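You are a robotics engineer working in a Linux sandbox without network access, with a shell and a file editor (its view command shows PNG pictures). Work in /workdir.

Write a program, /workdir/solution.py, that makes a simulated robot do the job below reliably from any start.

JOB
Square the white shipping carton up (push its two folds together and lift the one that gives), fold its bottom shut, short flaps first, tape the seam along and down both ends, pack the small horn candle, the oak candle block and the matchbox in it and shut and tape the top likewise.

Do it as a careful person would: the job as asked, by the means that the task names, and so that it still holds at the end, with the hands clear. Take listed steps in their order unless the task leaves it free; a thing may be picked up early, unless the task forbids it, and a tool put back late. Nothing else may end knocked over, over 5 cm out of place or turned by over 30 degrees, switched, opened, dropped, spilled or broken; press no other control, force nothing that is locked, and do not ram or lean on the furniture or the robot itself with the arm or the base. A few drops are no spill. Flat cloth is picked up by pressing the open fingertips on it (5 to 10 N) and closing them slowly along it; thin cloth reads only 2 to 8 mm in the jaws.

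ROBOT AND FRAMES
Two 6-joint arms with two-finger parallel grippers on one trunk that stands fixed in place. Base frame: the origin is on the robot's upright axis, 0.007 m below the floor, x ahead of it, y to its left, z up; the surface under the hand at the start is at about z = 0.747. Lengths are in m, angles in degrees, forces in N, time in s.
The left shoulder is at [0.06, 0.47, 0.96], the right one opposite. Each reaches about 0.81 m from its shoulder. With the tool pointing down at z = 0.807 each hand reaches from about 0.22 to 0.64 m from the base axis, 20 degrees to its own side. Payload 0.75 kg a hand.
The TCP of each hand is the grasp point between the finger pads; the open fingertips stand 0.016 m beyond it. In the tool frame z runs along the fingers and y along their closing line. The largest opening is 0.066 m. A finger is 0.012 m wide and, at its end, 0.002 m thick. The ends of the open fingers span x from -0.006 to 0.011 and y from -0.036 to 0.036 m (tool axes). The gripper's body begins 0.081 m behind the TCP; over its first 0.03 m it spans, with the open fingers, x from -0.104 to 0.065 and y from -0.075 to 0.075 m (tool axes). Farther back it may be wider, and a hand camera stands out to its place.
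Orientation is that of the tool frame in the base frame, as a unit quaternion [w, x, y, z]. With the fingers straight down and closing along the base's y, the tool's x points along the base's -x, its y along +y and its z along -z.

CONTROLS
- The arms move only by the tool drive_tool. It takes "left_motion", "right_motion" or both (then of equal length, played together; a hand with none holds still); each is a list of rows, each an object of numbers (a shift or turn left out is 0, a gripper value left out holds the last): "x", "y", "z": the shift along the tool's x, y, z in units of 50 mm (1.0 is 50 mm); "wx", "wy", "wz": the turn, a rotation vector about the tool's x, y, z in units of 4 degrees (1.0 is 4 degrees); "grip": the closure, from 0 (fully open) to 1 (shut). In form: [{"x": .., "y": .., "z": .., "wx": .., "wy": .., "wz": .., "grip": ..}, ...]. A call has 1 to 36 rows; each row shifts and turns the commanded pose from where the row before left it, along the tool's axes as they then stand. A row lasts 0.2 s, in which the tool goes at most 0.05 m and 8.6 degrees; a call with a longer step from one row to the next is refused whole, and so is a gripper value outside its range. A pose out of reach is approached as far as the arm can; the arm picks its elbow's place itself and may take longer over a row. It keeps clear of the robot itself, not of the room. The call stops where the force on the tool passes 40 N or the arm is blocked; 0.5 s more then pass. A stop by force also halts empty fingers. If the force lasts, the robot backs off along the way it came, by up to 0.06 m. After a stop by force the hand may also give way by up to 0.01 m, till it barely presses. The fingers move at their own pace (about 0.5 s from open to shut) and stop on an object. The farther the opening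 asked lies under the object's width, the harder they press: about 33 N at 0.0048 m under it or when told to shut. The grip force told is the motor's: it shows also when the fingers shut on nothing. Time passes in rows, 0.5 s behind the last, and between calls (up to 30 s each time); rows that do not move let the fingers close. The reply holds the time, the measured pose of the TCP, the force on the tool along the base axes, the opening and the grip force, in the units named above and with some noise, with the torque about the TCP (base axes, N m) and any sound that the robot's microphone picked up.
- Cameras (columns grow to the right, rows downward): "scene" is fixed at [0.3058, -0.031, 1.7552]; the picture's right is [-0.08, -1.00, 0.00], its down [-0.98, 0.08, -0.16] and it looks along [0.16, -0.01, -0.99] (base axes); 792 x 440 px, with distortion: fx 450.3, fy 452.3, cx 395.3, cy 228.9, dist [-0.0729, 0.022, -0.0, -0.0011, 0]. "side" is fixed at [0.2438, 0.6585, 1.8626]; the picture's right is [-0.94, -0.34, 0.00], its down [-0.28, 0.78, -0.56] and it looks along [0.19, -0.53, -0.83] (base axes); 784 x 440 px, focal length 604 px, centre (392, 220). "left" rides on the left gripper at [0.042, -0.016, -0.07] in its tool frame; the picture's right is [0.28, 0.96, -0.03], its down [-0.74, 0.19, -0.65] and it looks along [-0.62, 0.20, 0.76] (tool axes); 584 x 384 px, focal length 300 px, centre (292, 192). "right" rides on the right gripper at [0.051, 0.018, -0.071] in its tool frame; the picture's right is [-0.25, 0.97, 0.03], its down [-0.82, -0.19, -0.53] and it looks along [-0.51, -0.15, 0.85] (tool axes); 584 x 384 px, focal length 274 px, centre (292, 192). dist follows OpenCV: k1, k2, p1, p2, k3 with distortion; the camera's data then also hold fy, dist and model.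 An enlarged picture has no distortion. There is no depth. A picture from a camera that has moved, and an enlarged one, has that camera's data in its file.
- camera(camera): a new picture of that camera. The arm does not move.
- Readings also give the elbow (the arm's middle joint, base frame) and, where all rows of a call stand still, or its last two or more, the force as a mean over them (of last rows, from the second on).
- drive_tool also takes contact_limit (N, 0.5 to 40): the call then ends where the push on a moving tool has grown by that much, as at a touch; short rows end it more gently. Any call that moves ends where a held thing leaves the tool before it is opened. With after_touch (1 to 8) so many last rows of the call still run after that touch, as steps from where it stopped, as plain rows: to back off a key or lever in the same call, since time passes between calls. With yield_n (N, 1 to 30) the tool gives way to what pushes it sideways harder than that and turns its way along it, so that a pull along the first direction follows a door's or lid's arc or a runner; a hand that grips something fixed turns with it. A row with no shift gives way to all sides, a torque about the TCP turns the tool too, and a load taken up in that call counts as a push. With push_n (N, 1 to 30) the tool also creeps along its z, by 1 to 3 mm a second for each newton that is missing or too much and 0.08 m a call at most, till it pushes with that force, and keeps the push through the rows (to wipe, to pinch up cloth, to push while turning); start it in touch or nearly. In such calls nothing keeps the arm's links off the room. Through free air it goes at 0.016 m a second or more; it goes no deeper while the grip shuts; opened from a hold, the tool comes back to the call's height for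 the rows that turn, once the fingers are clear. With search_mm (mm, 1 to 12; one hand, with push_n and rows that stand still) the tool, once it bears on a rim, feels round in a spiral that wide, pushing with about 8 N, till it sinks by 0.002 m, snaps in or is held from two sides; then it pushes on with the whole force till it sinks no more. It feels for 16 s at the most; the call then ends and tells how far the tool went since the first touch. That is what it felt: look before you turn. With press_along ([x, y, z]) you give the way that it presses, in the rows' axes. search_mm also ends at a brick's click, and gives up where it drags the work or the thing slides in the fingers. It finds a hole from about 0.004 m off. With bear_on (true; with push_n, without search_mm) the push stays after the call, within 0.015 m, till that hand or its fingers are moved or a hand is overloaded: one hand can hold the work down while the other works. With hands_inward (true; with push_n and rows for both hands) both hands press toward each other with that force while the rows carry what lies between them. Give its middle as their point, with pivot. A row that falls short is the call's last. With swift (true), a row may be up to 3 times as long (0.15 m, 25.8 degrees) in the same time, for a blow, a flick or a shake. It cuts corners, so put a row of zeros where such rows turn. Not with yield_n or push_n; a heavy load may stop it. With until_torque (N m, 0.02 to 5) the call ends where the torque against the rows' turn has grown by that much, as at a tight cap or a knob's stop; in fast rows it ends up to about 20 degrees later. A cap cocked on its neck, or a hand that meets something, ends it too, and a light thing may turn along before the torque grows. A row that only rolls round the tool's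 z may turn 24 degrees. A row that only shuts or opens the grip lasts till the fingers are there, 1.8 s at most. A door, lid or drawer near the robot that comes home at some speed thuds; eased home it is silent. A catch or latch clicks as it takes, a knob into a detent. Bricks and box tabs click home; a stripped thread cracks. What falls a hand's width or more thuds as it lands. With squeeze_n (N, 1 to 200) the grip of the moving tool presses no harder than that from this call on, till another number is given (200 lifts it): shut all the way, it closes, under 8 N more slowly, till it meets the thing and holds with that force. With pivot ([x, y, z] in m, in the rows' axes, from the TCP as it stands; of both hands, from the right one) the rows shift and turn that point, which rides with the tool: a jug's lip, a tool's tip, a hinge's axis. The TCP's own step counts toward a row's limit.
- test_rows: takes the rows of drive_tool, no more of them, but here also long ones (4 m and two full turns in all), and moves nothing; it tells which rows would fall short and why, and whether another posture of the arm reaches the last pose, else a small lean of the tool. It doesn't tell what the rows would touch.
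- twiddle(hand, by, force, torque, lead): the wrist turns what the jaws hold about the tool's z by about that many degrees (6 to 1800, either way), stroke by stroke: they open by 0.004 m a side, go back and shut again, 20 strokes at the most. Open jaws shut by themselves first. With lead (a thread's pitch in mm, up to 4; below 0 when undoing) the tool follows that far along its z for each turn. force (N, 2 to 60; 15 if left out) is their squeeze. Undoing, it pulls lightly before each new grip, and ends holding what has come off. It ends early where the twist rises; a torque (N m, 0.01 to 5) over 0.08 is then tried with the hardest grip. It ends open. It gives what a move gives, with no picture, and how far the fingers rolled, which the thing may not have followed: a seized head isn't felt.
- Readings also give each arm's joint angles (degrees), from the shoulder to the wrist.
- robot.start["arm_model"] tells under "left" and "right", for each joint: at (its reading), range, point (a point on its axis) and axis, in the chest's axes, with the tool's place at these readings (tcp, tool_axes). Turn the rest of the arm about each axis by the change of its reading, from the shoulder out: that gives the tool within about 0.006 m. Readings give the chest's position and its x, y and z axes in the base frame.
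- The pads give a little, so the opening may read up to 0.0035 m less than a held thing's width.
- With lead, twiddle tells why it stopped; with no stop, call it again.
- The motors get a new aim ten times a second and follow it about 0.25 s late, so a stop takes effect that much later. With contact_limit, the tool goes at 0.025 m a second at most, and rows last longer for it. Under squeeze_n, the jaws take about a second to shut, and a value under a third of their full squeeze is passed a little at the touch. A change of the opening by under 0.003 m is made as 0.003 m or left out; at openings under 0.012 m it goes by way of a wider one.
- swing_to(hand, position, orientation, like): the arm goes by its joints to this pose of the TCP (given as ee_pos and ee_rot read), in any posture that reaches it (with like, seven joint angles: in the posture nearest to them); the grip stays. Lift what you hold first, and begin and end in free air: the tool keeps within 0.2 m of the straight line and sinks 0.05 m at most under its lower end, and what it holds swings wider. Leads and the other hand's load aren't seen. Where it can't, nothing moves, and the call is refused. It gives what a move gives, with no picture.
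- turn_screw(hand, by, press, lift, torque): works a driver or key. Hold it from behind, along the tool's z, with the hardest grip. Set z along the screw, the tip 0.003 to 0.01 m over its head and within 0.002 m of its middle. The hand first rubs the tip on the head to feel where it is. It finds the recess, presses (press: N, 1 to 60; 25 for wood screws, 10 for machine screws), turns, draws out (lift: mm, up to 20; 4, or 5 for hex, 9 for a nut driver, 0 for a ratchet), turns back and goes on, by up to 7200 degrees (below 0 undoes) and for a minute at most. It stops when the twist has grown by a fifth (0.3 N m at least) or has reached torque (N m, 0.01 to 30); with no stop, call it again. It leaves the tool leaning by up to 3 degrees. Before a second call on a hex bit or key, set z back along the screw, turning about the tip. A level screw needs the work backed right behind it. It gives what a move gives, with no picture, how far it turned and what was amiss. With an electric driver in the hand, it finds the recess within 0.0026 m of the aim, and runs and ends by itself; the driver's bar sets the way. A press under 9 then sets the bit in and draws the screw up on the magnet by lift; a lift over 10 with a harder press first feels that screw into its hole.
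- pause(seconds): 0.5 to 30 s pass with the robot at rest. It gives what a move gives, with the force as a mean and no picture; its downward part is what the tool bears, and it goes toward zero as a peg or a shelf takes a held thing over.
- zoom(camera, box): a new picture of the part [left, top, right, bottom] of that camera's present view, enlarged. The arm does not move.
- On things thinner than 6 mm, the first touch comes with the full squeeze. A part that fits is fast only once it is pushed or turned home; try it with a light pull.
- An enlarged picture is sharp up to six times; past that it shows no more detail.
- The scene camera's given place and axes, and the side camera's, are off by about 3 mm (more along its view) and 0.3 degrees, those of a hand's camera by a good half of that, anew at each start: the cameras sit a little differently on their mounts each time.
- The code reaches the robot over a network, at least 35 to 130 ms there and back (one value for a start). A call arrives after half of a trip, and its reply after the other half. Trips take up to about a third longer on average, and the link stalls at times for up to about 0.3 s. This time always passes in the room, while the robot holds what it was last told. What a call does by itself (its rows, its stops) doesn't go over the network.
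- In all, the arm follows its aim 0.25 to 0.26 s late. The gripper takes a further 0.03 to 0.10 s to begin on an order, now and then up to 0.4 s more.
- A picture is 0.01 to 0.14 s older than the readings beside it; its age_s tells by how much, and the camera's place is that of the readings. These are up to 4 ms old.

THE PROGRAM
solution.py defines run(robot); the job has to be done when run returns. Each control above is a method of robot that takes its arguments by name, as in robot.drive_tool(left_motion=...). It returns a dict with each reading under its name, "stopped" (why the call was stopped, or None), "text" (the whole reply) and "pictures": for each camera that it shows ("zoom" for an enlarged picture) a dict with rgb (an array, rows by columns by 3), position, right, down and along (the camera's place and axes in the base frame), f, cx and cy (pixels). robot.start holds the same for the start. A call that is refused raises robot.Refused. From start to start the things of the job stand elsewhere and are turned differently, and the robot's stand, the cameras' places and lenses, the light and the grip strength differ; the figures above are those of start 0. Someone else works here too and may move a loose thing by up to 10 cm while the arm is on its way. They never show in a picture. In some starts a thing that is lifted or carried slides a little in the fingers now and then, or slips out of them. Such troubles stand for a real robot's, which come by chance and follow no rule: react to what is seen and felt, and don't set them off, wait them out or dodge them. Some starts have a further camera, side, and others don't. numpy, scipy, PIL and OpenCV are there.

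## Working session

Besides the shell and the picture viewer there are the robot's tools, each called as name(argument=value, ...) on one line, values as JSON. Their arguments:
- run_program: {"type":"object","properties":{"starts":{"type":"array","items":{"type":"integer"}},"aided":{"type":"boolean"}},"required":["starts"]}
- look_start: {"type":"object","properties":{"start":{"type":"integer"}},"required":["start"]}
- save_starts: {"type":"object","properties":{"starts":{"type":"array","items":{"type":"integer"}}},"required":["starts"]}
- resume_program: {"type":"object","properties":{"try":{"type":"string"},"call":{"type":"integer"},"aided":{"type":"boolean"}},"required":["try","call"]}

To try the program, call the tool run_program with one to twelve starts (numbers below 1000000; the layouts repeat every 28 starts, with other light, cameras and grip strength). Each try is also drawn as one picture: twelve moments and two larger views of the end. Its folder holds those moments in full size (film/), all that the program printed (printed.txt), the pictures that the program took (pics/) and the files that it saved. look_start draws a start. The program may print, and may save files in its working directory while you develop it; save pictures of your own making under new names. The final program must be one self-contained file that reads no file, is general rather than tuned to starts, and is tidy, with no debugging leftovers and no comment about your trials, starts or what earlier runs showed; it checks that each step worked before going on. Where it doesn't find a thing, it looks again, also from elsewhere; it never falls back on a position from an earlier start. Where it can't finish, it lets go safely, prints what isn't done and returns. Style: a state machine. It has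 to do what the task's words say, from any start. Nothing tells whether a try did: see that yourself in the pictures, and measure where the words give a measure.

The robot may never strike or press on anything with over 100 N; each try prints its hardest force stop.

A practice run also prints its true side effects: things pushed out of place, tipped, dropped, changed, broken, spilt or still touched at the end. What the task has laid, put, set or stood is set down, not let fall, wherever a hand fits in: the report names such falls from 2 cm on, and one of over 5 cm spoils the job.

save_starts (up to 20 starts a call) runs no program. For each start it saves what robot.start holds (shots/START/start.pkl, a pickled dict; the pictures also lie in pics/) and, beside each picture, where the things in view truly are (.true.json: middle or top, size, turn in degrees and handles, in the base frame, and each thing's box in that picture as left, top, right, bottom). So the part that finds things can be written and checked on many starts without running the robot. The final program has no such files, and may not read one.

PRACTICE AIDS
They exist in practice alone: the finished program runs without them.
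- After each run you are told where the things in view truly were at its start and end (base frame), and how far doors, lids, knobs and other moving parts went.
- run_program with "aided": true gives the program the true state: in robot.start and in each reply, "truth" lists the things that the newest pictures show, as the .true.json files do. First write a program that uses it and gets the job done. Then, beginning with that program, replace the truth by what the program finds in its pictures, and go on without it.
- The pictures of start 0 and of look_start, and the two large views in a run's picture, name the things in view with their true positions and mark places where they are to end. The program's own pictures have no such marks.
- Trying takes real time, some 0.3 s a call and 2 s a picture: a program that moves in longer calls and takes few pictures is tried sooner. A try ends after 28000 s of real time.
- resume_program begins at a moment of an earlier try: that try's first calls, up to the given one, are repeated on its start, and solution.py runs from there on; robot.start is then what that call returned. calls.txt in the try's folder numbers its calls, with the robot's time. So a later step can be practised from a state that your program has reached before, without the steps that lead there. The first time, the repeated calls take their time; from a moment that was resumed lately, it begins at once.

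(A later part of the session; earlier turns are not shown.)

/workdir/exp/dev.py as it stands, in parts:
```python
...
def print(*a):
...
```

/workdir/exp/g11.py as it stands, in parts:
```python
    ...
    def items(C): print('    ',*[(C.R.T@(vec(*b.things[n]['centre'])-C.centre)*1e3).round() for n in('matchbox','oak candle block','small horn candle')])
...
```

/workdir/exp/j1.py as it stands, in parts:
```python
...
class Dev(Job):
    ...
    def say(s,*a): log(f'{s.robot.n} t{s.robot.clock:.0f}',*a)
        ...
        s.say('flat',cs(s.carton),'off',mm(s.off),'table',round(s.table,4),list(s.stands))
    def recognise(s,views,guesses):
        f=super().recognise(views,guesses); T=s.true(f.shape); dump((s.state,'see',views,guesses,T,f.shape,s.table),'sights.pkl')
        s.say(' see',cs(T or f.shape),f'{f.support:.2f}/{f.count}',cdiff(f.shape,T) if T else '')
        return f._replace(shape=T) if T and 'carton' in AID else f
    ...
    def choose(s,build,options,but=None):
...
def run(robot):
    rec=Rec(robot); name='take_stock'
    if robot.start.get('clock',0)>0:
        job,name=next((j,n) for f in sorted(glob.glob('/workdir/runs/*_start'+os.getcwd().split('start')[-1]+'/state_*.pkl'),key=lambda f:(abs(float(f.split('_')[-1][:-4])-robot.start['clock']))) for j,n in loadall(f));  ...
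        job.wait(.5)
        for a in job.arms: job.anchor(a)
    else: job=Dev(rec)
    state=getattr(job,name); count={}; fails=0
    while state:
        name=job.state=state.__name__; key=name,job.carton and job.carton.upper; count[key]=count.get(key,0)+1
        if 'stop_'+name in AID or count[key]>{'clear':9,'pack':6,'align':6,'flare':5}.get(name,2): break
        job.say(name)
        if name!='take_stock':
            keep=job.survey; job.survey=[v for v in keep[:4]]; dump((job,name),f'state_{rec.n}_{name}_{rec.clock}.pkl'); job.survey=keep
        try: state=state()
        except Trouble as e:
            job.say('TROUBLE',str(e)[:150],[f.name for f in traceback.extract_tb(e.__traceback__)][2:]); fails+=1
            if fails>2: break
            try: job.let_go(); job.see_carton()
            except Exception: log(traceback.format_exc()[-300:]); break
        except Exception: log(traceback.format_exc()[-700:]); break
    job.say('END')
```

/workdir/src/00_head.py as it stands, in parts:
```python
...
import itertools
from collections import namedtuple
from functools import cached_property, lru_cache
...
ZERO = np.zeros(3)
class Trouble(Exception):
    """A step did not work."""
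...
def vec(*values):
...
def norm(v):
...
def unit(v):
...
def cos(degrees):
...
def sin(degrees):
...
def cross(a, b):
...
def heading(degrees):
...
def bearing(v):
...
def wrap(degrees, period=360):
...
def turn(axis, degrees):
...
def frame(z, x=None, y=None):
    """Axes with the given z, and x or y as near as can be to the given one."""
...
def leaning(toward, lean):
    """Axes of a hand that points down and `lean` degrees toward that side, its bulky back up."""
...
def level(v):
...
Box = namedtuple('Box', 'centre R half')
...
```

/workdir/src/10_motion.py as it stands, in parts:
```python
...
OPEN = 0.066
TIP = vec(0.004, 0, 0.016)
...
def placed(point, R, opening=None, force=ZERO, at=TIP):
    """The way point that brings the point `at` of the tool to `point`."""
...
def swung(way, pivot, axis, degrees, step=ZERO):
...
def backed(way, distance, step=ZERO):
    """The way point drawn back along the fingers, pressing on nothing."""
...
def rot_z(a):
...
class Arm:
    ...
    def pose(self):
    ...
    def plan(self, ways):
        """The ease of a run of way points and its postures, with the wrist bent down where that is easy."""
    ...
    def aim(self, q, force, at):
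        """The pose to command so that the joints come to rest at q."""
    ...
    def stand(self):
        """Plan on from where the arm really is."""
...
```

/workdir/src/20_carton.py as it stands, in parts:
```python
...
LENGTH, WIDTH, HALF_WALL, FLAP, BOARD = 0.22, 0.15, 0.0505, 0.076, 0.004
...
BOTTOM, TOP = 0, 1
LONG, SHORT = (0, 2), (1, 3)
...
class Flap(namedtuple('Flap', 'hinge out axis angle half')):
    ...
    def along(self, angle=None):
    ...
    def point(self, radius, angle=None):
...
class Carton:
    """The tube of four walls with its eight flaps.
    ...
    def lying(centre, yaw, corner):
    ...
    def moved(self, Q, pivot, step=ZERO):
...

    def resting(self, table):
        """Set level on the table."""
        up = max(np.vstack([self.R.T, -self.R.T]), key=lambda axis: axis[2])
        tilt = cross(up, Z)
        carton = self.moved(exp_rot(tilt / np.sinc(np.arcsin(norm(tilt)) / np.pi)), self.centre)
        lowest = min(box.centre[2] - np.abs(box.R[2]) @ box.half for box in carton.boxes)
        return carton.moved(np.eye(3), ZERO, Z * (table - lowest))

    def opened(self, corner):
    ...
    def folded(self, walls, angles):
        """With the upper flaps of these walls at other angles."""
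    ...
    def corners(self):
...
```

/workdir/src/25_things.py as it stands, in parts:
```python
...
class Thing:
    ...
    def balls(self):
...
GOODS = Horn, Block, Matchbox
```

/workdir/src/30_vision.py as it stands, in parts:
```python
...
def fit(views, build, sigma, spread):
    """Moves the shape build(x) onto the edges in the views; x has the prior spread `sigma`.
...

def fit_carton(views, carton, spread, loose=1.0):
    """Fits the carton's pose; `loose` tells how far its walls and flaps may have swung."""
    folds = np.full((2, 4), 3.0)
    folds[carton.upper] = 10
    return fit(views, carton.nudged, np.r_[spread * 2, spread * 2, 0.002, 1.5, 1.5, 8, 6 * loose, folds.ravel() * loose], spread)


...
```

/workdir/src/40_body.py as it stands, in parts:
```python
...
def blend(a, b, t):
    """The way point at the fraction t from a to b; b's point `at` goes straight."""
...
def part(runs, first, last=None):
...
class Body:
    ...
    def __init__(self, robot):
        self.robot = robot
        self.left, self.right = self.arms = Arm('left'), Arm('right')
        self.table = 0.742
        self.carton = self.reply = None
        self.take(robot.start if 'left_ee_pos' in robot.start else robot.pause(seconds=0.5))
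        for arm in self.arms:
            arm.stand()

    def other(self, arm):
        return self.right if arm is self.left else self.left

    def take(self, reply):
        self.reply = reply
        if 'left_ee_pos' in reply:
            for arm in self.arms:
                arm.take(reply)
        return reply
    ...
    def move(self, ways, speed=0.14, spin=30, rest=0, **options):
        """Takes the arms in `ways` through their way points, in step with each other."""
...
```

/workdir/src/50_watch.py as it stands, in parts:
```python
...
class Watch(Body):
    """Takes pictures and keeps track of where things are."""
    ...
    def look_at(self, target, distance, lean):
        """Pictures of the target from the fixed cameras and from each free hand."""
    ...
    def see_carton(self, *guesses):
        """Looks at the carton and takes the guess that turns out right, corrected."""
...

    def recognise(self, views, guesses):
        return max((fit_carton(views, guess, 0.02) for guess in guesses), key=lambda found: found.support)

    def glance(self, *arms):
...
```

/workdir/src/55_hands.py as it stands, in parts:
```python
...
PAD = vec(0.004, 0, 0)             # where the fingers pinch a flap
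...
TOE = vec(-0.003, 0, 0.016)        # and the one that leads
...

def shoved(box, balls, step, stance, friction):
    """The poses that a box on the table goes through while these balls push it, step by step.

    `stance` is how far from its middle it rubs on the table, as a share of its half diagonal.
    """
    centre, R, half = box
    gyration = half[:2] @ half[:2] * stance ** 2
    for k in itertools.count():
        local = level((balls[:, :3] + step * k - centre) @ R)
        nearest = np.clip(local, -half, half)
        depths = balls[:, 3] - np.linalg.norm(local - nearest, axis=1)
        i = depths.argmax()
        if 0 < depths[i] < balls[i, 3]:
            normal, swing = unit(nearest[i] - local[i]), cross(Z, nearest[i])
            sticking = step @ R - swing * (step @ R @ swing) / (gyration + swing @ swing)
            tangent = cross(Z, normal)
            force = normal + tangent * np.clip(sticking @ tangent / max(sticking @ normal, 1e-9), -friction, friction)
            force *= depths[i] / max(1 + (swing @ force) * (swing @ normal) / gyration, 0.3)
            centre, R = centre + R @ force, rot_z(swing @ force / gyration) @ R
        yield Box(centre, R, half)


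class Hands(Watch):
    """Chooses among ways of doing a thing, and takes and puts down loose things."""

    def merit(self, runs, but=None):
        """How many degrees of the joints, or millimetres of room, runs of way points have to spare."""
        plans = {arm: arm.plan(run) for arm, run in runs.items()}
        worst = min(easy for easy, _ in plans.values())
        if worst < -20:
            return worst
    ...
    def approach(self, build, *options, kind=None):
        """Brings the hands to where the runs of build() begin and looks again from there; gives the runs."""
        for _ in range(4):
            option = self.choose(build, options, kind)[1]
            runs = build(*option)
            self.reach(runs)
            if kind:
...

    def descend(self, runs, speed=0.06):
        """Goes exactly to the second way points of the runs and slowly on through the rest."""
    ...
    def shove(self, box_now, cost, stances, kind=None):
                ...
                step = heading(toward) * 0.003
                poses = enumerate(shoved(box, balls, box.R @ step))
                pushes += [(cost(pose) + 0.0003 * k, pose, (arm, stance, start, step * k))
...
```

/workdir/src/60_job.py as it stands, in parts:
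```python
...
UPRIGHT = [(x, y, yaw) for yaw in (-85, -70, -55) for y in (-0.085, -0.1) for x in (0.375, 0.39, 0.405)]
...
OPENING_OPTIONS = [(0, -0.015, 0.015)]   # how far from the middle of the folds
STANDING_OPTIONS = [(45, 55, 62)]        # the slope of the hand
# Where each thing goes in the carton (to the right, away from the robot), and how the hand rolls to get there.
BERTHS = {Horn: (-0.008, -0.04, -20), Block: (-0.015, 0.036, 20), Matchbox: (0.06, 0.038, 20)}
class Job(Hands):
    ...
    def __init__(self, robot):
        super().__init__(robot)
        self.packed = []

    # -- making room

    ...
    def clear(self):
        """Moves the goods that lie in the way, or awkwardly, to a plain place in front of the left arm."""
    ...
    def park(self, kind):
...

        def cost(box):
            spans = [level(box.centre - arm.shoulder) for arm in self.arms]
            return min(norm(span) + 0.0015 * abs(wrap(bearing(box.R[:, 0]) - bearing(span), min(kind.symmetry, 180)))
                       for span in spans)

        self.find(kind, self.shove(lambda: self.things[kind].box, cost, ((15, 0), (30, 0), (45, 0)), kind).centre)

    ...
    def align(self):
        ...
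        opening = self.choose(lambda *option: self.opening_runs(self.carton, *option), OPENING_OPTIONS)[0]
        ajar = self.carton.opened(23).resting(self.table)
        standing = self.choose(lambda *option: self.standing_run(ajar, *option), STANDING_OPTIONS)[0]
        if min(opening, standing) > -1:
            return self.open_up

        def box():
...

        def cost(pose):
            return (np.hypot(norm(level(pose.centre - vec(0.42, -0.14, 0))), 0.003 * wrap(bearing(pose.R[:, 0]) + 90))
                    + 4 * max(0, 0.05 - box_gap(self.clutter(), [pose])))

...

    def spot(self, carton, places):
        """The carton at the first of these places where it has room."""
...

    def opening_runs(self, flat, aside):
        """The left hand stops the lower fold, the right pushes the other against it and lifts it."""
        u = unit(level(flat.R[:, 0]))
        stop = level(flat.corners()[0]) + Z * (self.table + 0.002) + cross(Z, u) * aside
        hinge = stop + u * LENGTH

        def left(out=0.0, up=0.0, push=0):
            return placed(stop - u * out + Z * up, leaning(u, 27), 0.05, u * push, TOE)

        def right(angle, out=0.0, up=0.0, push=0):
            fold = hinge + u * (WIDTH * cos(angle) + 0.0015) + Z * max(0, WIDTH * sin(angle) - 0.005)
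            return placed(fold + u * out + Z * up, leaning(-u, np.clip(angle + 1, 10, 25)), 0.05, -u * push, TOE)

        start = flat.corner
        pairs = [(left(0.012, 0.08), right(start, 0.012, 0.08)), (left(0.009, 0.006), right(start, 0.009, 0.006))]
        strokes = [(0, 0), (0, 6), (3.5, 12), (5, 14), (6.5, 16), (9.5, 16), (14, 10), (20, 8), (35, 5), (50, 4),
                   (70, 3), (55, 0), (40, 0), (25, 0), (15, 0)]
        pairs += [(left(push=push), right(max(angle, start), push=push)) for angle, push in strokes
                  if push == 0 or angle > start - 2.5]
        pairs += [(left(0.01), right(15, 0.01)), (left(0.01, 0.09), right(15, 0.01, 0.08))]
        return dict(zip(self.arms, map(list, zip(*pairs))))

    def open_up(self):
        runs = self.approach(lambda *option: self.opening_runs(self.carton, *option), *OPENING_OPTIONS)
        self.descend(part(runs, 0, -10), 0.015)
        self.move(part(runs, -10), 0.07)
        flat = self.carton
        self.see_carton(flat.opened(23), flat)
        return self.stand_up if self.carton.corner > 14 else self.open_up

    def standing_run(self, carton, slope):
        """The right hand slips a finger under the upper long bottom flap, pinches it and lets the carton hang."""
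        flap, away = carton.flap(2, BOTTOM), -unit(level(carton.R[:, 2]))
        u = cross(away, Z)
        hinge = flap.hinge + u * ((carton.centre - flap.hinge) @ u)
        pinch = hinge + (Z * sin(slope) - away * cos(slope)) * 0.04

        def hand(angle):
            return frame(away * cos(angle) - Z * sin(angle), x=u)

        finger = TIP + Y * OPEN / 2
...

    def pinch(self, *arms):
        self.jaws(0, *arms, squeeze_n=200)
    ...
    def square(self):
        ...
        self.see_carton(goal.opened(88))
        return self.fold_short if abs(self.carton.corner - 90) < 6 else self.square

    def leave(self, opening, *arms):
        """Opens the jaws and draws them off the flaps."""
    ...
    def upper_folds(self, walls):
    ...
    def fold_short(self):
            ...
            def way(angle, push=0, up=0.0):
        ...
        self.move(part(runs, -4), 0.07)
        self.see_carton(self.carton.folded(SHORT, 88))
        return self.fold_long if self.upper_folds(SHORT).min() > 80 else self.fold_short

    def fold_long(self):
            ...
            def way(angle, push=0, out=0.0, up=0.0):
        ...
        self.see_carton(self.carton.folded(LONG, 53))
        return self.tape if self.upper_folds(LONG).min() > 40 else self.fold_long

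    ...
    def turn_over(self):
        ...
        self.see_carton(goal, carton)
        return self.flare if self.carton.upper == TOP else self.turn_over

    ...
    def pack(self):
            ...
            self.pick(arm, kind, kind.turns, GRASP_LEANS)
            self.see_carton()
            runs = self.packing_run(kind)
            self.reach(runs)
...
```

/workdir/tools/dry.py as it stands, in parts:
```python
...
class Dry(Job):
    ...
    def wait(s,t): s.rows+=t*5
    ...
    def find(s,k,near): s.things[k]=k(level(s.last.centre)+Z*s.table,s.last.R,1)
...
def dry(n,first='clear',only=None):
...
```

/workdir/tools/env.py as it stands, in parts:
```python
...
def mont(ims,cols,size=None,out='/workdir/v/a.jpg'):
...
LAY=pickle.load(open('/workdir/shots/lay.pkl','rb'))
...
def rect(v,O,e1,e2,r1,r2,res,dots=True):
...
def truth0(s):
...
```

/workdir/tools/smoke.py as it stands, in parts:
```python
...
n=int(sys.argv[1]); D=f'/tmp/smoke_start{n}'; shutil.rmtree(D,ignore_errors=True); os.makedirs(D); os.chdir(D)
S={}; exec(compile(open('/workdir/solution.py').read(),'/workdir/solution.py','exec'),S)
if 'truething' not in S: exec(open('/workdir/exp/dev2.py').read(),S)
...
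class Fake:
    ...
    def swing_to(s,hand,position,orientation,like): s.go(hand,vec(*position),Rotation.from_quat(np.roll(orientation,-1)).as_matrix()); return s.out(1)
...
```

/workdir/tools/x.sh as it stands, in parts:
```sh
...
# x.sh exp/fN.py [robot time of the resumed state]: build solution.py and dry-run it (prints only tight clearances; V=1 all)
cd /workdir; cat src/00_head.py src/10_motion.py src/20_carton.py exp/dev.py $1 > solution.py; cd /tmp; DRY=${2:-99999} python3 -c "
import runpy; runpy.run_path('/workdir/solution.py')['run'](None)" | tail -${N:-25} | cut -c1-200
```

```bash
cd /workdir
cat > /tmp/p.py <<'E'
import re
def sub(f,a,b,n=1):
    p='/workdir/'+f; s=open(p).read()
    assert s.count(a)>=1,(f,a[:60]); assert n==0 or s.count(a)==n,(f,a[:60],s.count(a))
    open(p,'w').write(s.replace(a,b))
def between(f,a,b,new):
    p='/workdir/'+f; s=open(p).read(); assert s.count(a)==1,(f,a,s.count(a)); i=s.index(a); j=s.index(b,i+1) if b else len(s)
    open(p,'w').write(s[:i]+new+s[j:])
H,M,C,T,V,B,W,N,J=['src/'+x+'.py' for x in('00_head','10_motion','20_carton','25_things','30_vision','40_body','50_watch','55_hands','60_job')]
E
cp /tmp/p.py tools/ed.py
cat > /tmp/e1.py <<'E'
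exec(open('/workdir/tools/ed.py').read())
between(N,'def shoved(','class Hands','''def shoved(box, balls, step, rub):
    """The poses that a box on the table goes through while these balls push it, step by step.

    `rub` is how far from its middle it rubs on the table, as a share of its half diagonal.
    """
    centre, R, half = box
    gyration = half[:2] @ half[:2] * rub ** 2
    for k in itertools.count():
        local = level((balls[:, :3] + step * k - centre) @ R)
        nearest = np.clip(local, -half, half)
        depths = balls[:, 3] - np.linalg.norm(local - nearest, axis=1)
        i = depths.argmax()
        if 0 < depths[i] < balls[i, 3]:
            normal = unit(nearest[i] - local[i])
            lever = cross(nearest[i], normal)[2]
            slide = depths[i] / (1 + lever ** 2 / gyration)
            centre, R = centre + R @ normal * slide, rot_z(slide * lever / gyration) @ R
        yield Box(centre, R, half)


''')
sub(N,'shoved(box, balls, box.R @ step))','shoved(box, balls, box.R @ step, 1.2 if kind else 0.58))')
sub(N,'''            option = self.choose(build, options, kind)[1]
''','''            merit, option = self.choose(build, options, kind)
            if merit < -25:
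                raise Trouble('the work is out of reach')
''')
sub(B,'''        arm.stand()
        p, R = arm.aim(arm.q, ZERO, TIP)
        x, y, z, w = Rotation.from_matrix(R).as_quat()
        self.take(self.robot.swing_to(
            hand=arm.name, position=p.tolist(), orientation=[float(v) for v in (w, x, y, z)],
            like=np.insert(np.degrees(arm.read), 2, 0).tolist()))
        arm.command = p, R
''','''        arm.stand()
        p, R = arm.command = arm.aim(arm.q, ZERO, TIP)
        x, y, z, w = Rotation.from_matrix(R).as_quat()
        try:
            self.take(self.robot.swing_to(
                hand=arm.name, position=p.tolist(), orientation=[float(v) for v in (w, x, y, z)],
                like=np.insert(np.degrees(arm.read), 2, 0).tolist()))
        except self.robot.Refused:
            arm.command = arm.read_pose
''')
sub(V,'''def fit_carton(views, carton, spread, loose=1.0):
    """Fits the carton's pose; `loose` tells how far its walls and flaps may have swung."""
    folds = np.full((2, 4), 3.0)
    folds[carton.upper] = 10
    return fit(views, carton.nudged, np.r_[spread * 2, spread * 2, 0.002, 1.5, 1.5, 8, 6 * loose, folds.ravel() * loose], spread)
''','''def fit_carton(views, carton, spread, loose=1.0, aloft=False):
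    """Fits the carton's pose; `loose` tells how far its walls and flaps may have swung."""
    folds = np.full((2, 4), 3.0)
    folds[carton.upper] = 10
    rocking = vec(0.002, 1.5, 1.5) * (4 if aloft else 1)
    return fit(views, carton.nudged, np.r_[spread * 2, spread * 2, rocking, 8, 6 * loose, folds.ravel() * loose], spread)
''')
sub(W,'''    def recognise(self, views, guesses):
        return max((fit_carton(views, guess, 0.02) for guess in guesses), key=lambda found: found.support)
''','''    def recognise(self, views, guesses, aloft=False):
        return max((fit_carton(views, guess, 0.02, aloft=aloft) for guess in guesses), key=lambda found: found.support)
''')
sub('exp/j1.py','''def recognise(s,views,guesses):
        f=super().recognise(views,guesses)''','''def recognise(s,views,guesses,aloft=False):
        f=super().recognise(views,guesses,aloft)''')
sub(C,'''    def resting(self, table):
        """Set level on the table."""''','''    def resting(self, table):
        """Set level on the table."""''')
sub(J,'''STANDING_OPTIONS = [(45, 55, 62)]        # the slope of the hand
''','''STANDING_OPTIONS = [(25, 30, 35, 40), (20, 35, 5)]   # how steeply and how far askew the hand comes
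''')
sub(J,'''        self.packed = []

''','''        self.packed, self.taped = [], []
        self.attempts = Counter()

    def attempt(self, state):
        """Under this name the attempts at a state are counted."""
        return state.__name__, len(self.taped), len(self.packed)

    def judge(self):
        """The state that the carton, as it was last seen, calls for."""
        carton = self.carton
        if abs(carton.R[2, 2]) < 0.9:
            return self.align if carton.corner < 15 or self.standing_merit(carton) < -3 else self.stand_up
        if carton.upper in self.taped:
            return self.turn_over if carton.upper == BOTTOM else self.finish
        if not self.taped and abs(carton.corner - 90) > 6:
            return self.square
        if self.taped and len(self.packed) < len(GOODS):
            return self.flare
        if self.upper_folds(LONG).min() > 40:
            return self.tape
        return self.fold_long if self.upper_folds(SHORT).min() > 80 else self.fold_short

''')
sub(H,'from collections import namedtuple','from collections import Counter, namedtuple')
sub(J,'''        ajar = self.carton.opened(23).resting(self.table)
        standing = self.choose(lambda *option: self.standing_run(ajar, *option), STANDING_OPTIONS)[0]
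        if min(opening, standing) > -1:''','''        if min(opening, self.standing_merit(self.carton.opened(22).resting(self.table))) > -1:''')
sub(J,'vec(0.42, -0.14, 0)','vec(0.44, -0.13, 0)')
between(J,'    def opening_runs(','    def pinch(','''    def opening_runs(self, flat, aside):
        """The left hand stops the lower fold, the right pushes the other against it and lifts it."""
        u = unit(level(flat.R[:, 0]))
        stop = level(flat.corners()[0]) + Z * (self.table + 0.002) + cross(Z, u) * aside
        hinge = stop + u * LENGTH
        lean = (24, 27, 31, 35)[self.attempts[self.attempt(self.open_up)] % 4]

        def left(out=0.0, up=0.0, push=0):
            return placed(stop - u * out + Z * up, leaning(u, lean), 0.05, u * push, TOE)

        def right(angle, out=0.0, up=0.0, push=0):
            fold = hinge + u * (WIDTH * cos(angle) + 0.0015) + Z * max(0, WIDTH * sin(angle) - 0.005)
            return placed(fold + u * out + Z * up, leaning(-u, np.clip(angle + 1, 10, 25)), 0.05, -u * push, TOE)

        start = flat.corner
        pairs = [(left(0.012, 0.08), right(start, 0.012, 0.08)), (left(0.009, 0.006), right(start, 0.009, 0.006))]
        for angle, push in ((0, 0), (0, 6), (3.5, 12), (5, 16), (6.5, 17), (9.5, 16), (14, 11), (20, 8), (35, 5), (50, 4),
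                            (70, 3), (55, 0), (40, 0), (28, 0), (18, 0)):
            push = min(push, 100 / max(start, 1))
            pairs.append((left(push=push), right(max(angle, start), push=push)))
        pairs += [(left(0.012), right(18, 0.012)), (left(0.012, 0.09), right(18, 0.012, 0.08))]
        return dict(zip(self.arms, map(list, zip(*pairs))))

    def open_up(self):
        runs = self.approach(lambda *option: self.opening_runs(self.carton, *option), *OPENING_OPTIONS)
        self.descend(part(runs, 0, 4), 0.015)
        self.move(part(runs, 4, 9), 0.006)
        self.move(part(runs, 9, 11), 0.03)
        if norm(self.left.point(TOE) - self.right.point(TOE)) < LENGTH + WIDTH - 0.006:
            self.move(part(runs, 11, 13), 0.06)
            self.wait(20)
            self.move(part(runs, 13), 0.06)
        else:
            self.move({arm: [way._replace(force=ZERO) for way in run[9::-1]] for arm, run in runs.items()}, 0.05)
        self.see_carton(self.carton.opened(26), self.carton.opened(14), self.carton)
        return self.judge()

    def standing_merit(self, carton):
        return self.choose(lambda *option: self.standing_run(carton, *option), STANDING_OPTIONS)[0]

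    def standing_run(self, carton, slope, skew):
        """The right hand takes the upper long bottom flap between its jaws, tips the carton up and lets it hang."""
        away = -unit(level(carton.R[:, 2]))
        u = cross(away, Z)
        far_edge = level(carton.centre + away * (HALF_WALL + FLAP)) + Z * self.table

        def hold(pose, bend, steep, opening):
            flap = pose.flap(2, BOTTOM)
            R = frame(-flap.along(-steep), x=pose.R[:, 0]) @ turn(Y, -skew)
            return placed(flap.point(0.04, -bend) + flap.crease * ((pose.centre - flap.hinge) @ flap.crease), R, opening, at=PAD)

        bend = -carton.flap(2, BOTTOM).angle
        gap = slope - bend
        run = [hold(carton.moved(turn(u, -gap * t), far_edge), bend + gap * t, slope - gap * t,
                    min(OPEN, 0.016 + 0.075 * abs(sin(gap * (1 - 2 * t))))) for t in np.linspace(0, 0.5, 4)]
        ahead = backed(run[0], 0, -away * 0.06)
        lifted, over = backed(run[-1], 0, Z * 0.06 + away * 0.02), hold(self.standing_place(carton), 0, 0, 0)
        return {self.right: [backed(ahead, 0, Z * 0.05), ahead] + run
                + [backed(blend(lifted, over, t), 0, Z * up) for t, up in ((0, 0), (0.5, 0.04), (1, 0.035), (1, 0))]}

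    def standing_place(self, carton):
        return self.spot(Carton(ZERO, frame(Z, x=-Y), carton.corner, carton.folds).resting(self.table), UPRIGHT)

    def stand_up(self):
        arm = self.right
        runs = self.approach(lambda *option: self.standing_run(self.carton, *option), *STANDING_OPTIONS)
        self.descend(part(runs, 0, 6), 0.05)
        self.pinch(arm)
        self.move(part(runs, 6, -1), 0.08)
        self.carton = hanging = self.standing_place(self.carton).moved(np.eye(3), ZERO, Z * 0.035)
        arm.busy, flap = True, hanging.flap(2)
        guesses = [hanging.moved(turn(flap.crease, bend), flap.hinge).folded([2], -bend).opened(hanging.corner + wider)
                   for bend in (3, 13) for wider in (-4, 8)]
        seen = self.recognise(self.look_at(hanging.centre, 0.36, 30), guesses, aloft=True).shape
        goal = self.standing_place(seen)
        Q = goal.R @ seen.R.T
        down = arm.way._replace(p=goal.centre + Q @ (arm.way.p - seen.centre), R=Q @ arm.way.R)
        self.move({arm: [backed(down, 0, Z * 0.02), down]}, 0.03)
        arm.busy = False
        self.leave(0.03, arm)
        self.see_carton(goal)
        return self.judge()

''')
sub(J,'return self.fold_short if abs(self.carton.corner - 90) < 6 else self.square','return self.judge()')
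sub(J,'''        self.see_carton(self.carton.folded(SHORT, 88))
        return self.fold_long if self.upper_folds(SHORT).min() > 80 else self.fold_short''','''        self.see_carton(self.carton.folded(SHORT, 88))
        return self.judge()''')
sub(J,'return self.tape if self.upper_folds(LONG).min() > 40 else self.fold_long','return self.judge()')
sub(J,'return self.flare if self.carton.upper == TOP else self.turn_over','return self.judge()')
sub(J,'''        self.see_carton()
        return self.turn_over if self.carton.upper == BOTTOM else self.finish''','''        self.taped.append(self.carton.upper)
        self.see_carton()
        return self.judge()''')
sub('exp/j1.py',"        job.say(name)\n","        job.say(name); job.attempts[job.attempt(state)]+=1\n")
E
python3 /tmp/e1.py && cat tools/dry.py tools/smoke.py
```

```text
exec(open('/workdir/tools/env.py').read())
class FakeGround:
    def __init__(s,T,O):
        t=T.get('folded blue t-shirt'); s.y=t['centre'][1]-.12 if t else .25
        s.plain=(PLAN[...,1]>s.y+.31)&(PLAN[...,0]>.33)&(PLAN[...,0]<.65)
        s.room=np.minimum(s.y-PLAN[...,1],PLAN[...,0]-.27)
    def margin(s,p): return s.y-p[:,1]
    def add(s,t): pass
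class Dry(Job):
    def __init__(s,n):
        super().__init__(start(n)); s.n=n; s.rows=0; s.reset(); O,u,a=LAY[n%28]['flat']; s.table=O[2]; T=truth0(n)
        s.carton=Carton.lying(O+u*.185+Z*FLAT_HEIGHT,bearing(u),FLAT_CORNER); s.ground=FakeGround(T,O)
        s.things={k:truething(k,T[TN[k]]) for k in TN if TN[k] in T}
        if Gun not in s.things: s.things[Gun]=Gun(O+u*.5,turn(Z,bearing(u)+90))
        for a in s.arms: a.width=OPEN
    def reset(s): s.worst={}
    def note(s,k,v): s.worst[k]=min(s.worst.get(k,999),round(v))
    def play(s,steps,**o):
        n=len(next(iter(steps.values()))); s.rows+=n+3; free=sys._getframe(1).f_code.co_name in('sweep','wring')
        for i in range(n):
            for a,st in steps.items():
                if not free: s.note('jump',-np.degrees(np.abs(st[i][0]-a.q).max()))
                a.q,a.way=st[i]; a.read=a.q
                if a.way.opening is not None: a.width=max(a.way.opening,a.grip.width if a.grip else .003)
                if not free: s.note('ease'+a.name[0],ease(a.q)); s.note('elb'+a.name[0],np.degrees(a.q[2]))
            if i%2 and i<n-1: continue
            B=[a.balls(a.q) for a in s.arms]; s.note('arms',1e3*ball_gap(*B)); B=np.vstack([b for b,a in zip(B,s.arms) if a in steps])
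            s.note('plat',1e3*box_gap(B,[PLATFORM])); s.note('table',1e3*((B[:,2]-B[:,3]).min()-s.table))
            if sys._getframe(1).f_code.co_name=='sweep': s.note('box',1e3*box_gap(B,s.carton.boxes))
        return True
    def wait(s,t): s.rows+=t*5
    def anchor(s,a): pass
    def holds(s,a): return a.grip is not None
    def hand_views(s,*a): return []
    def room_views(s,*a): return []
    def see_thing(s,*a): pass
    def see_flat(s,g): s.carton=g
    def shove(s,*a): s.last=p=super().shove(*a); s.worst['opt'].append(f'shove {p.centre[:2].round(2)} {bearing(p.R[:,0]):.0f}'); s.note('jump',-99); return p
    def find(s,k,near): s.things[k]=k(level(s.last.centre)+Z*s.table,s.last.R,1)
    def glance(s,*a): pass
    def recognise(s,v,g): return Fit(g[0],1,100,None)
    def choose(s,build,options,but=None):
        r=super().choose(build,options,but)
        if sys._getframe(1).f_code.co_name=='approach': s.worst.setdefault('opt',[]).append((round(r[0]),*[getattr(o,'name',o) for o in r[1]]))
        return r
LIM=dict(jump=-22,easel=-1,easer=-1,elbl=37,elbr=37,arms=8,plat=4,table=-8,box=5)
def dry(n,first='clear',only=None):
    j=Dry(n); st=getattr(j,first); out=[]
    for _ in range(40):
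        if not st: break
        j.reset(); name=st.__name__
        try: st=st()
        except Trouble as e: out.append(f"{name} FAIL {e} {j.worst.get('opt')} L{traceback.extract_tb(e.__traceback__)[1].lineno}"); break
        bad={k:v for k,v in j.worst.items() if k in LIM and v<LIM[k]}
        if bad or only: out.append(f"{name} {bad} {j.worst.get('opt','')}".replace("'",''))
    print(n,round(j.rows/5),'s',' | '.join(out))
if __name__=='__main__':
    for n in sys.argv[1:]: dry(int(n),only=len(sys.argv)==2)
"""runs the built solution.py on an ideal kinematic robot, perception stubbed"""
import sys,os,pickle,shutil,glob,numpy as np
n=int(sys.argv[1]); D=f'/tmp/smoke_start{n}'; shutil.rmtree(D,ignore_errors=True); os.makedirs(D); os.chdir(D)
S={}; exec(compile(open('/workdir/solution.py').read(),'/workdir/solution.py','exec'),S)
if 'truething' not in S: exec(open('/workdir/exp/dev2.py').read(),S)
globals().update({k:v for k,v in S.items() if not k.startswith('__')})
LAY=pickle.load(open('/workdir/shots/lay.pkl','rb')); T=dict(pickle.load(open('/workdir/shots/more.pkl','rb')).get(n,{}),**{t['name']:t for t in LAY[n]['things']}); O,u,_=LAY[n]['flat']
class Fake:
    class Refused(Exception): pass
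    def __init__(s):
        s.start=pickle.load(open(f'/workdir/shots/{n}/start.pkl','rb')); s.r=dict(s.start); s.A={h:Arm(h) for h in('left','right')}
        for a in s.A.values(): a.take(s.start); a.lean=np.eye(3); a.cmd=a.chain(a.read)[:2]
    def go(s,h,p,R,near=None):
        a=s.A[h]; a.cmd=p,R; q=a.solve(Way(p,R),a.read if near is None else near)
        if q is not None: a.read=q+a.give(q,ZERO,TIP)
        p,R=a.chain(a.read)[:2]; s.r.update({h+'_ee_pos':list(p),h+'_ee_rot':list(np.roll(Rotation.from_matrix(R).as_quat(),1)),h+'_joint angles':list(np.insert(np.degrees(a.read),2,0))})
    def out(s,t,pics={}): s.r['clock']=round(s.r['clock']+t,1); return dict(s.r,stopped=None,text='',pictures=pics)
    def drive_tool(s,left_motion=(),right_motion=(),**o):
        assert set(o)<={'squeeze_n','contact_limit'}
        for h,rows in(('left',left_motion),('right',right_motion)):
            for r in rows:
                p,R=s.A[h].cmd; s.go(h,p+R@vec(r['x'],r['y'],r['z'])*.05,R@exp_rot(np.radians(4*vec(r['wx'],r['wy'],r['wz']))))
                if 'grip' in r:
                    f=sys._getframe(); k=None
                    while f: k=f.f_locals['kind'] if f.f_code.co_name=='pick' else k; f=f.f_back
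                    g=getattr(JOB[0],h).grip; s.r[h+'_width']=max((1-r['grip'])*OPEN,g.width if g else k.breadth/1e3 if k else .003)
        return s.out(.5+.2*max(len(left_motion),len(right_motion)))
    def swing_to(s,hand,position,orientation,like): s.go(hand,vec(*position),Rotation.from_quat(np.roll(orientation,-1)).as_matrix()); return s.out(1)
    def pause(s,seconds): assert .5<=seconds<=30; return s.out(seconds)
    def camera(s,camera): return s.out(0,{camera:s.start['pictures'][camera]})
    def zoom(s,camera,box): return s.out(0,{'zoom':s.start['pictures'][camera]})
JOB=[]; i0=Job.__init__; Job.__init__=lambda s,r:(JOB.append(s),i0(s,r))[1]
S['fit']=lambda v,b,sg,sp: Fit(b(np.zeros(len(sg))),.9,300,np.zeros(len(sg)))
S['find_flat']=lambda v,t: [Carton.lying(O+u*.185+Z*FLAT_HEIGHT,bearing(u),FLAT_CORNER)]
def srch(v,k,t,reg,*a):
    if k in JOB[0].things: return k(PLAN[reg].mean(0)+Z*t,np.eye(3))
    return truething(k,T[TN[k]])
S['search']=lambda *a: Fit(srch(*a),.9,50,None)
class G:
    def __init__(s,*a): s.plain=(PLAN[...,1]>.5)&(PLAN[...,0]<.65); s.room=np.minimum(.2-PLAN[...,1],PLAN[...,0]-.2)
    def margin(s,p): return .2-p[:,1]
    def add(s,t): pass
S['Ground']=S['G']=G
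if os.path.exists('/workdir/tools/smoke_more.py'): exec(open('/workdir/tools/smoke_more.py').read())
S['run'](Fake())
if os.path.exists('log.txt'): L=open('log.txt').read().split('\n'); print(len(L),'lines'); print('\n'.join([l for l in L[:-6] if 'TROUBLE' in l]+L[-6:]))
```

```bash
cd /workdir && sed -i 's/def recognise(s,v,g): return/def recognise(s,v,g,aloft=0): return/' tools/dry.py && python3 tools/dry.py 3 && python3 tools/dry.py 0 2 5 7 9 14 16 19 2>&1 | cut -c1-330
```

```text
3 776 s clear {} [(5, -8, 25, 0)] | clear {} [(8, 0, 25, 0)] | clear {} [(8, 0, 40, 0)] | clear {} [(10, 0, 25, -8)] | clear {}  | align {}  | open_up {} [(12, 0)] | stand_up {jump: -76, easer: -8} [(9, 25, 20)] | square {} [(4, 0)] | fold_short {} [(16,)] | fold_long {} [(12, right, 1, 1, 0), (16,)] | tape {} [(6, 0, 38), (26,)] | turn_over {} [(4, 40, 0.44, -0.05, 10)] | flare {} [(12, 0, 0)] | flare {} [(19, left, -1, 1, 0), (29, 0, 0)] | flare {}  | pack {} [(4, -8, 25)] | pack {} [(14, 0, 25)] | pack {} [(11, 0, 25)] | pack {}  | fold_short {} [(22,)] | fold_long {} [(27, right, 1, -1, 0), (13,)] | tape {} [(6, 0, 38), (18,)] | finish {} 
0 129 s stand_up FAIL the right hand cannot reach [ 0.408 -0.115  0.97 ] [(12, 25, 20)] L191
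2 724 s stand_up {jump: -85, easer: -4} [(5, 25, 35)]
5 796 s align {jump: -99} [(12,), shove [ 0.43 -0.14] -88] | align {jump: -99} [(19,), shove [ 0.44 -0.14] -91] | stand_up {jump: -46, easer: -7} [(2, 30, 35)]
7 143 s align {jump: -99} [(7,), shove [ 0.45 -0.14] -88] | stand_up FAIL the right hand cannot reach [ 0.407 -0.123  0.965] [(5, 30, 20)] L191
9 741 s 
14 786 s align {jump: -99} [(7,), shove [ 0.43 -0.15] -87] | align {jump: -99} [(9,), shove [ 0.43 -0.13] -89] | align {jump: -99} [(28,), shove [ 0.44 -0.13] -89] | stand_up {easer: -6} [(1, 30, 35)]
16 732 s align {jump: -99} [(3,), shove [ 0.42 -0.11] -87] | align {jump: -99} [(23,), shove [ 0.44 -0.11] -86] | stand_up {easer: -5} [(2, 25, 35)]
19 51 s clear {jump: -99} [(0,), shove [0.69 0.15] 37] | clear FAIL there is no way to push it to a better place None L59
```

```bash
cd /workdir && cat > /tmp/e1.py <<'E'
exec(open('/workdir/tools/ed.py').read())
sub(J,'(20, 35, 5)]','(10, 0, -10)]')
sub(J,'''[backed(blend(lifted, over, t), 0, Z * up) for t, up in ((0, 0), (0.5, 0.04), (1, 0.035), (1, 0))]}''','''[backed(blend(lifted, over, t), 0, Z * min(0.035, t / 10)) for t in np.linspace(0, 1, 6)] + [over]}''')
E
python3 /tmp/e1.py; python3 tools/dry.py 0 2 3 5 7 9 14 16 2>&1 | cut -c1-330; sed -n '/^class Matchbox/,/^class Gun/p' src/25_things.py; python3 - <<'E'
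exec(open('/workdir/tools/env.py').read())
for n in (8,10,13,18,19,22,23,27):
    t=truth0(n); m=t['matchbox']; c=vec(*m['centre']); print(n,c[:2].round(2),round(m['yaw']),[(round(norm(level(c-s)),2),round(wrap(m['yaw']-bearing(c-s),180))) for s in(vec(.06,.47,0),vec(.06,-.47,0))],m['size'])
E
```

```text
0 748 s 
2 724 s 
3 150 s stand_up FAIL the right hand cannot reach [ 0.394 -0.154  0.965] [(4, 30, 10)] L191
5 123 s align {jump: -99} [(12,), shove [ 0.43 -0.14] -88] | align {jump: -99} [(19,), shove [ 0.44 -0.14] -91] | align {jump: -99} [(23,), shove [ 0.44 -0.13] -90] | align FAIL there is no way to push it to a better place None L109
7 759 s align {jump: -99} [(7,), shove [ 0.45 -0.14] -88]
9 742 s 
14 92 s align {jump: -99} [(7,), shove [ 0.43 -0.15] -87] | align {jump: -99} [(9,), shove [ 0.43 -0.13] -89] | align {jump: -99} [(28,), shove [ 0.44 -0.13] -89] | align FAIL there is no way to push it to a better place None L109
16 50 s align {jump: -99} [(3,), shove [ 0.42 -0.11] -87] | align {jump: -99} [(23,), shove [ 0.44 -0.11] -86] | align FAIL there is no way to push it to a better place None L109
class Matchbox(Thing):
    name, symmetry, breadth, fingertips, turns = 'matchbox', 180, 48, (-8, 7), (0, 180)
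    shell = np.array([(x, y, 11, 13) for x in (-27, -9, 9, 27) for y in (-13, 13)])

    def parts(self, eye):
        return [(rectangle(32, 19, 22, [5, 3]), PALE), (rectangle(37.5, 24, 22, [4, 3]), PLAIN)]


class Gun(Thing):
8 [0.68 0.21] 58 [(0.68, 81), (0.92, 11)] [0.073, 0.046, 0.021]
10 [0.57 0.11] 56 [(0.63, -89), (0.78, 8)] [0.076, 0.049, 0.022]
13 [ 0.62 -0.12] 137 [(0.82, 4), (0.66, -75)] [0.076, 0.048, 0.022]
18 [0.65 0.16] 55 [(0.67, 83), (0.86, 8)] [0.071, 0.046, 0.02]
19 [0.66 0.12] 54 [(0.69, 84), (0.84, 9)] [0.072, 0.046, 0.022]
22 [0.65 0.23] 69 [(0.64, -89), (0.92, 19)] [0.076, 0.049, 0.021]
23 [0.68 0.15] 35 [(0.7, 62), (0.88, -10)] [0.08, 0.051, 0.022]
27 [ 0.62 -0.06] 133 [(0.77, -3), (0.69, -83)] [0.076, 0.048, 0.021]
```

```bash
cd /workdir && cat > /tmp/e1.py <<'E'
exec(open('/workdir/tools/ed.py').read())
between(J,'''        def cost(box):
            spans''','        self.find(kind, self.shove','''        def cost(box):
            """How far an arm has to stretch to take it."""
            return min(norm(level(box.centre - arm.shoulder) - heading(bearing(box.R[:, 0]) + turned) * 0.165)
                       for arm in self.arms for turned in turns)

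''')
sub(J,'((15, 0), (30, 0), (45, 0))','((15, 0), (30, 0), (42, 0), (55, 25), (55, -25))')
E
python3 /tmp/e1.py; cat > /tmp/d2.py <<'E'
__name__='x'; exec(open('/workdir/tools/dry.py').read())
for n in (8,10,13,18,19,22,23,27):
    j=Dry(n); t=time.time()
    try:
        while j.clear()==j.clear: pass
    except Trouble as e: print(e)
    print(n,round(time.time()-t),[o for o in j.worst['opt'] if isinstance(o,str) or len(o)>1][-3:])
j=Dry(5)
for th in(18,26):
  for x,y in((.4,-.13),(.44,-.13),(.48,-.13),(.44,-.08),(.44,-.03)):
    c=Carton.lying(vec(x,y,.75),-90,th).resting(j.table); j.carton=c
    print(th,x,y,[[round(j.merit(j.standing_run(c,s,k))) for s in(25,30,35,40)] for k in(10,0,-10)],round(j.merit(j.opening_runs(c.opened(2),0))))
r=j.standing_run(c,30,0)[j.right]; print(np.degrees(j.right.plan(r)[1]).round())
E
python3 /tmp/d2.py
```

```text
there is no way to push it to a better place
8 3 [(24, 0, 25, 0), 'shove [0.72 0.25] 35', 'shove [0.74 0.26] 26']
10 2 ['shove [0.53 0.04] 53', (5, 0, 40, 0), (10, 0, 25, 0)]
13 3 ['shove [ 0.58 -0.19] 159', (2, 190, 10, -8), (6, 0, 25, 0)]
there is no way to push it to a better place
18 4 [(12, 0, 25, 0), 'shove [0.69 0.2 ] 32', 'shove [0.7  0.18] 23']
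there is no way to push it to a better place
19 3 [(9, 0, 25, 8), 'shove [0.72 0.17] 30', 'shove [0.73 0.18] 24']
22 2 [(17, -8, 25, 0), 'shove [0.64 0.18] 90', (5, 190, 40, 8)]
there is no way to push it to a better place
23 3 [(26, -8, 25, 0), (11, 0, 25, 0), 'shove [0.71 0.17] 22']
27 2 [(6, 270, 40, 0), 'shove [ 0.58 -0.  ] 115', (5, 180, 55, 8)]
18 0.4 -0.13 [[-44, -45, -45, -45], [-42, -44, -44, -44], [-41, -42, -43, -43]] 21
18 0.44 -0.13 [[-18, -9, -5, -5], [-17, -8, -4, -4], [-15, -7, -3, -3]] 17
18 0.48 -0.13 [[-7, 7, 20, 22], [-7, 6, 18, 18], [-6, 7, 14, 14]] 11
18 0.44 -0.08 [[-18, -9, -5, -5], [-17, -8, -4, -4], [-15, -7, -3, -3]] 21
18 0.44 -0.03 [[-18, -9, -5, -5], [-17, -8, -4, -4], [-15, -7, -3, -3]] 25
26 0.4 -0.13 [[-44, -45, -42, -33], [-42, -44, -41, -32], [-41, -42, -42, -35]] 21
26 0.44 -0.13 [[-4, -5, -5, -5], [-3, -4, -4, -4], [-2, -2, -3, -3]] 17
26 0.48 -0.13 [[10, 17, 17, 17], [10, 13, 13, 13], [9, 9, 9, 9]] 11
26 0.44 -0.08 [[-4, -5, -5, -5], [-3, -4, -4, -4], [-2, -2, -3, -3]] 21
26 0.44 -0.03 [[-4, -5, -5, -5], [-3, -4, -4, -4], [-2, -2, -3, -3]] 25
[[ 83.  37.  96. -72.  65.  37.]
 [ 83.  44.  95. -74.  64.  43.]
 [ 75.  45.  92. -78.  59.  40.]
 [ 74.  42.  92. -77.  59.  37.]
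 [ 73.  40.  91. -76.  59.  33.]
 [ 72.  38.  90. -75.  59.  29.]
 [ 70.  33.  87. -71.  60.  19.]
 [ 66.  26.  86. -54.  55.  -5.]
 [ 62.  23.  81. -35.  58. -29.]
 [ 57.  24.  74. -19.  65. -49.]
 [ 53.  28.  65.  -8.  78. -65.]
 [ 49.  35.  51.  -0.  94. -76.]
 [ 49.  35.  58.  -0.  87. -76.]]
```

```bash
cd /workdir && cat > /tmp/e1.py <<'E'
exec(open('/workdir/tools/ed.py').read())
sub(J,'''                       for arm in self.arms for turned in turns)
''','''                       for arm in self.arms for turned in turns) + 2 * max(0, box.centre[0] - 0.58)
''')
sub(J,'"""How far an arm has to stretch to take it."""','"""How far an arm has to stretch to take it, and how far back on the table it lies."""')
sub(J,'-away * 0.06)','-away * 0.05)')
sub(J,'vec(0.44, -0.13, 0)','vec(0.465, -0.12, 0)')
sub(J,'''        Q = goal.R @ seen.R.T
        down = arm.way._replace(p=goal.centre + Q @ (arm.way.p - seen.centre), R=Q @ arm.way.R)
        self.move({arm: [backed(down, 0, Z * 0.02), down]}, 0.03)
        arm.busy = False
        self.leave(0.03, arm)
        self.see_carton(goal)
''','''        Q = goal.R @ seen.R.T

        def plumb(nearer):
            down = arm.way._replace(p=goal.centre - Y * nearer + Q @ (arm.way.p - seen.centre), R=Q @ arm.way.R)
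            return {arm: [backed(down, 0, Z * 0.02), down]}

        nearer, = self.choose(plumb, [(0, 0.015, 0.03, 0.045, 0.06)])[1]
        self.move(plumb(nearer), 0.03)
        arm.busy = False
        self.leave(0.03, arm)
        self.see_carton(goal.moved(np.eye(3), ZERO, -Y * nearer))
''')
E
python3 /tmp/e1.py; sed -i '/^j=Dry(5)/,$d' /tmp/d2.py; python3 /tmp/d2.py; python3 tools/dry.py 0 2 3 5 7 9 14 16 2>&1 | cut -c1-330
```

```text
there is no way to push it to a better place
8 4 [(24, 0, 25, 0), 'shove [0.66 0.14] 77', 'shove [0.65 0.09] 96']
10 2 ['shove [0.53 0.04] 53', (5, 0, 40, 0), (10, 0, 25, 0)]
13 3 ['shove [ 0.57 -0.09] 148', 'shove [ 0.52 -0.04] 134', (3, 170, 40, -8)]
there is no way to push it to a better place
18 9 ['shove [0.6 0.1] 48', 'shove [0.55 0.05] 41', 'shove [0.5  0.01] 30']
there is no way to push it to a better place
19 2 [(17, -8, 25, 0), (9, 0, 25, 8), 'shove [0.66 0.06] 55']
22 2 [(17, -8, 25, 0), 'shove [0.61 0.17] 45', (6, -10, 25, -8)]
there is no way to push it to a better place
23 2 [(26, -8, 25, 0), (11, 0, 25, 0)]
27 2 [(6, 270, 40, 0), 'shove [ 0.58 -0.  ] 115', (5, 180, 55, 8)]
0 748 s 
2 724 s 
3 150 s stand_up FAIL the right hand cannot reach [ 0.394 -0.154  0.965] [(4, 30, 10)] L191
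5 795 s align {jump: -99} [(12,), shove [ 0.43 -0.13] -87] | align {jump: -99} [(20,), shove [ 0.47 -0.13] -89]
7 759 s align {jump: -99} [(7,), shove [ 0.46 -0.14] -89]
9 742 s 
14 769 s align {jump: -99} [(10,), shove [ 0.44 -0.15] -87]
16 732 s align {jump: -99} [(8,), shove [ 0.42 -0.1 ] -88] | align {jump: -99} [(21,), shove [ 0.46 -0.1 ] -88]
```

```bash
cd /workdir && sed -n '/^class Ground/,$p' src/30_vision.py; python3 - <<'E'
exec(open('/workdir/tools/env.py').read())
ims=[]
for n in (8,18,19,23):
    r=start(n); j=Watch(r); v=[v for v in j.survey if isinstance(v.carrier,Stand)][-1]
    ims.append(rect(v,vec(0,0,LAY[n]['flat'][0][2]),-Y,-X,(-.6,.3),(-.85,-.2),.0022,False))
    print(n,{k:(np.round(t['centre'][:2],2).tolist(),t.get('size'),round(t.get('yaw',0))) for k,t in truth0(n).items() if 'shirt' in k and 'blue' in k or 'leaf' in k})
mont(ims,2)
E
```

```text
class Ground:
    """Where the table is bare, or will be once the loose things are gone, and where it is plain."""

    def __init__(self, views, table, flat):
        beside = box_distance(PLAN.reshape(-1, 3) + Z * table, flat.boxes).reshape(PLAN.shape[:2])
        around = (beside > 0.015) & (beside < 0.085)
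        pictures = list(zip(views, plan_pictures(views, table)))
        tints = []
        for view, (colours, shown) in pictures:
            wood = np.vstack([c[(s > 0) & around] for v, (c, s) in pictures if v.carrier is view.carrier])
            if len(wood) > 200:
                tints.append(np.where(shown[..., None] > 0, colours[..., 1:] - np.median(wood[:, 1:], axis=0), 9))
        tints = np.array(tints)
        order = np.argsort(np.linalg.norm(tints, axis=3), axis=0)
        pick = np.take_along_axis(order, np.sum(tints[..., 0] < 9, axis=0)[None] // 3, axis=0)
        tint = cv2.medianBlur(np.take_along_axis(tints, pick[..., None], axis=0)[0].astype(np.float32), 3)
        bare = ((np.linalg.norm(tint, axis=2) < 0.3) | (beside < 0.008)).astype(np.uint8)
        outlines = cv2.findContours(cv2.morphologyEx(bare, cv2.MORPH_OPEN, disc(0.006)), cv2.RETR_EXTERNAL,
                                    cv2.CHAIN_APPROX_SIMPLE)[0]
        self.bare = cv2.drawContours(bare * 0, [max(outlines, key=cv2.contourArea)], 0, 1, cv2.FILLED)
        cloth = cv2.morphologyEx((tint[..., 1] < -0.95).astype(np.uint8), cv2.MORPH_OPEN, disc(0.015))
        self.bare[(cv2.morphologyEx(cloth, cv2.MORPH_CLOSE, disc(0.045)) > 0) & (bare == 0)] = 0
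        self.plain = (cv2.morphologyEx(tint, cv2.MORPH_GRADIENT, disc(0.075)).max(axis=2) < 0.3) & (tint[..., 0] < 9)
        self.room = None
        self.add([])

    def add(self, things):
        """Counts the places of these loose things as bare."""
        for thing in things:
            for ball in thing.balls:
                cv2.circle(self.bare, cells(ball[:3]).astype(int).tolist(), int((ball[3] + 0.012) / CELL), 1, cv2.FILLED)
        inside, outside = (cv2.distanceTransform(part, cv2.DIST_L2, 5) for part in (self.bare, 1 - self.bare))
        self.room = (inside - outside) * CELL

    def margin(self, points):
        """How far the points lie inside the bare part."""
        return sample(self.room, cells(points)[None], -0.1)[0]
8 {'folded blue t-shirt': ([0.41, 0.41], [0.189, 0.229, 0.021], -90), 'blue t-shirt': ([0.68, 0.4], None, 0)}
18 {'folded blue t-shirt': ([0.44, 0.36], [0.189, 0.229, 0.021], -89)}
19 {'folded blue t-shirt': ([0.52, 0.31], [0.189, 0.229, 0.021], -97), 'blue t-shirt': ([0.78, 0.27], None, 0)}
23 {}
```

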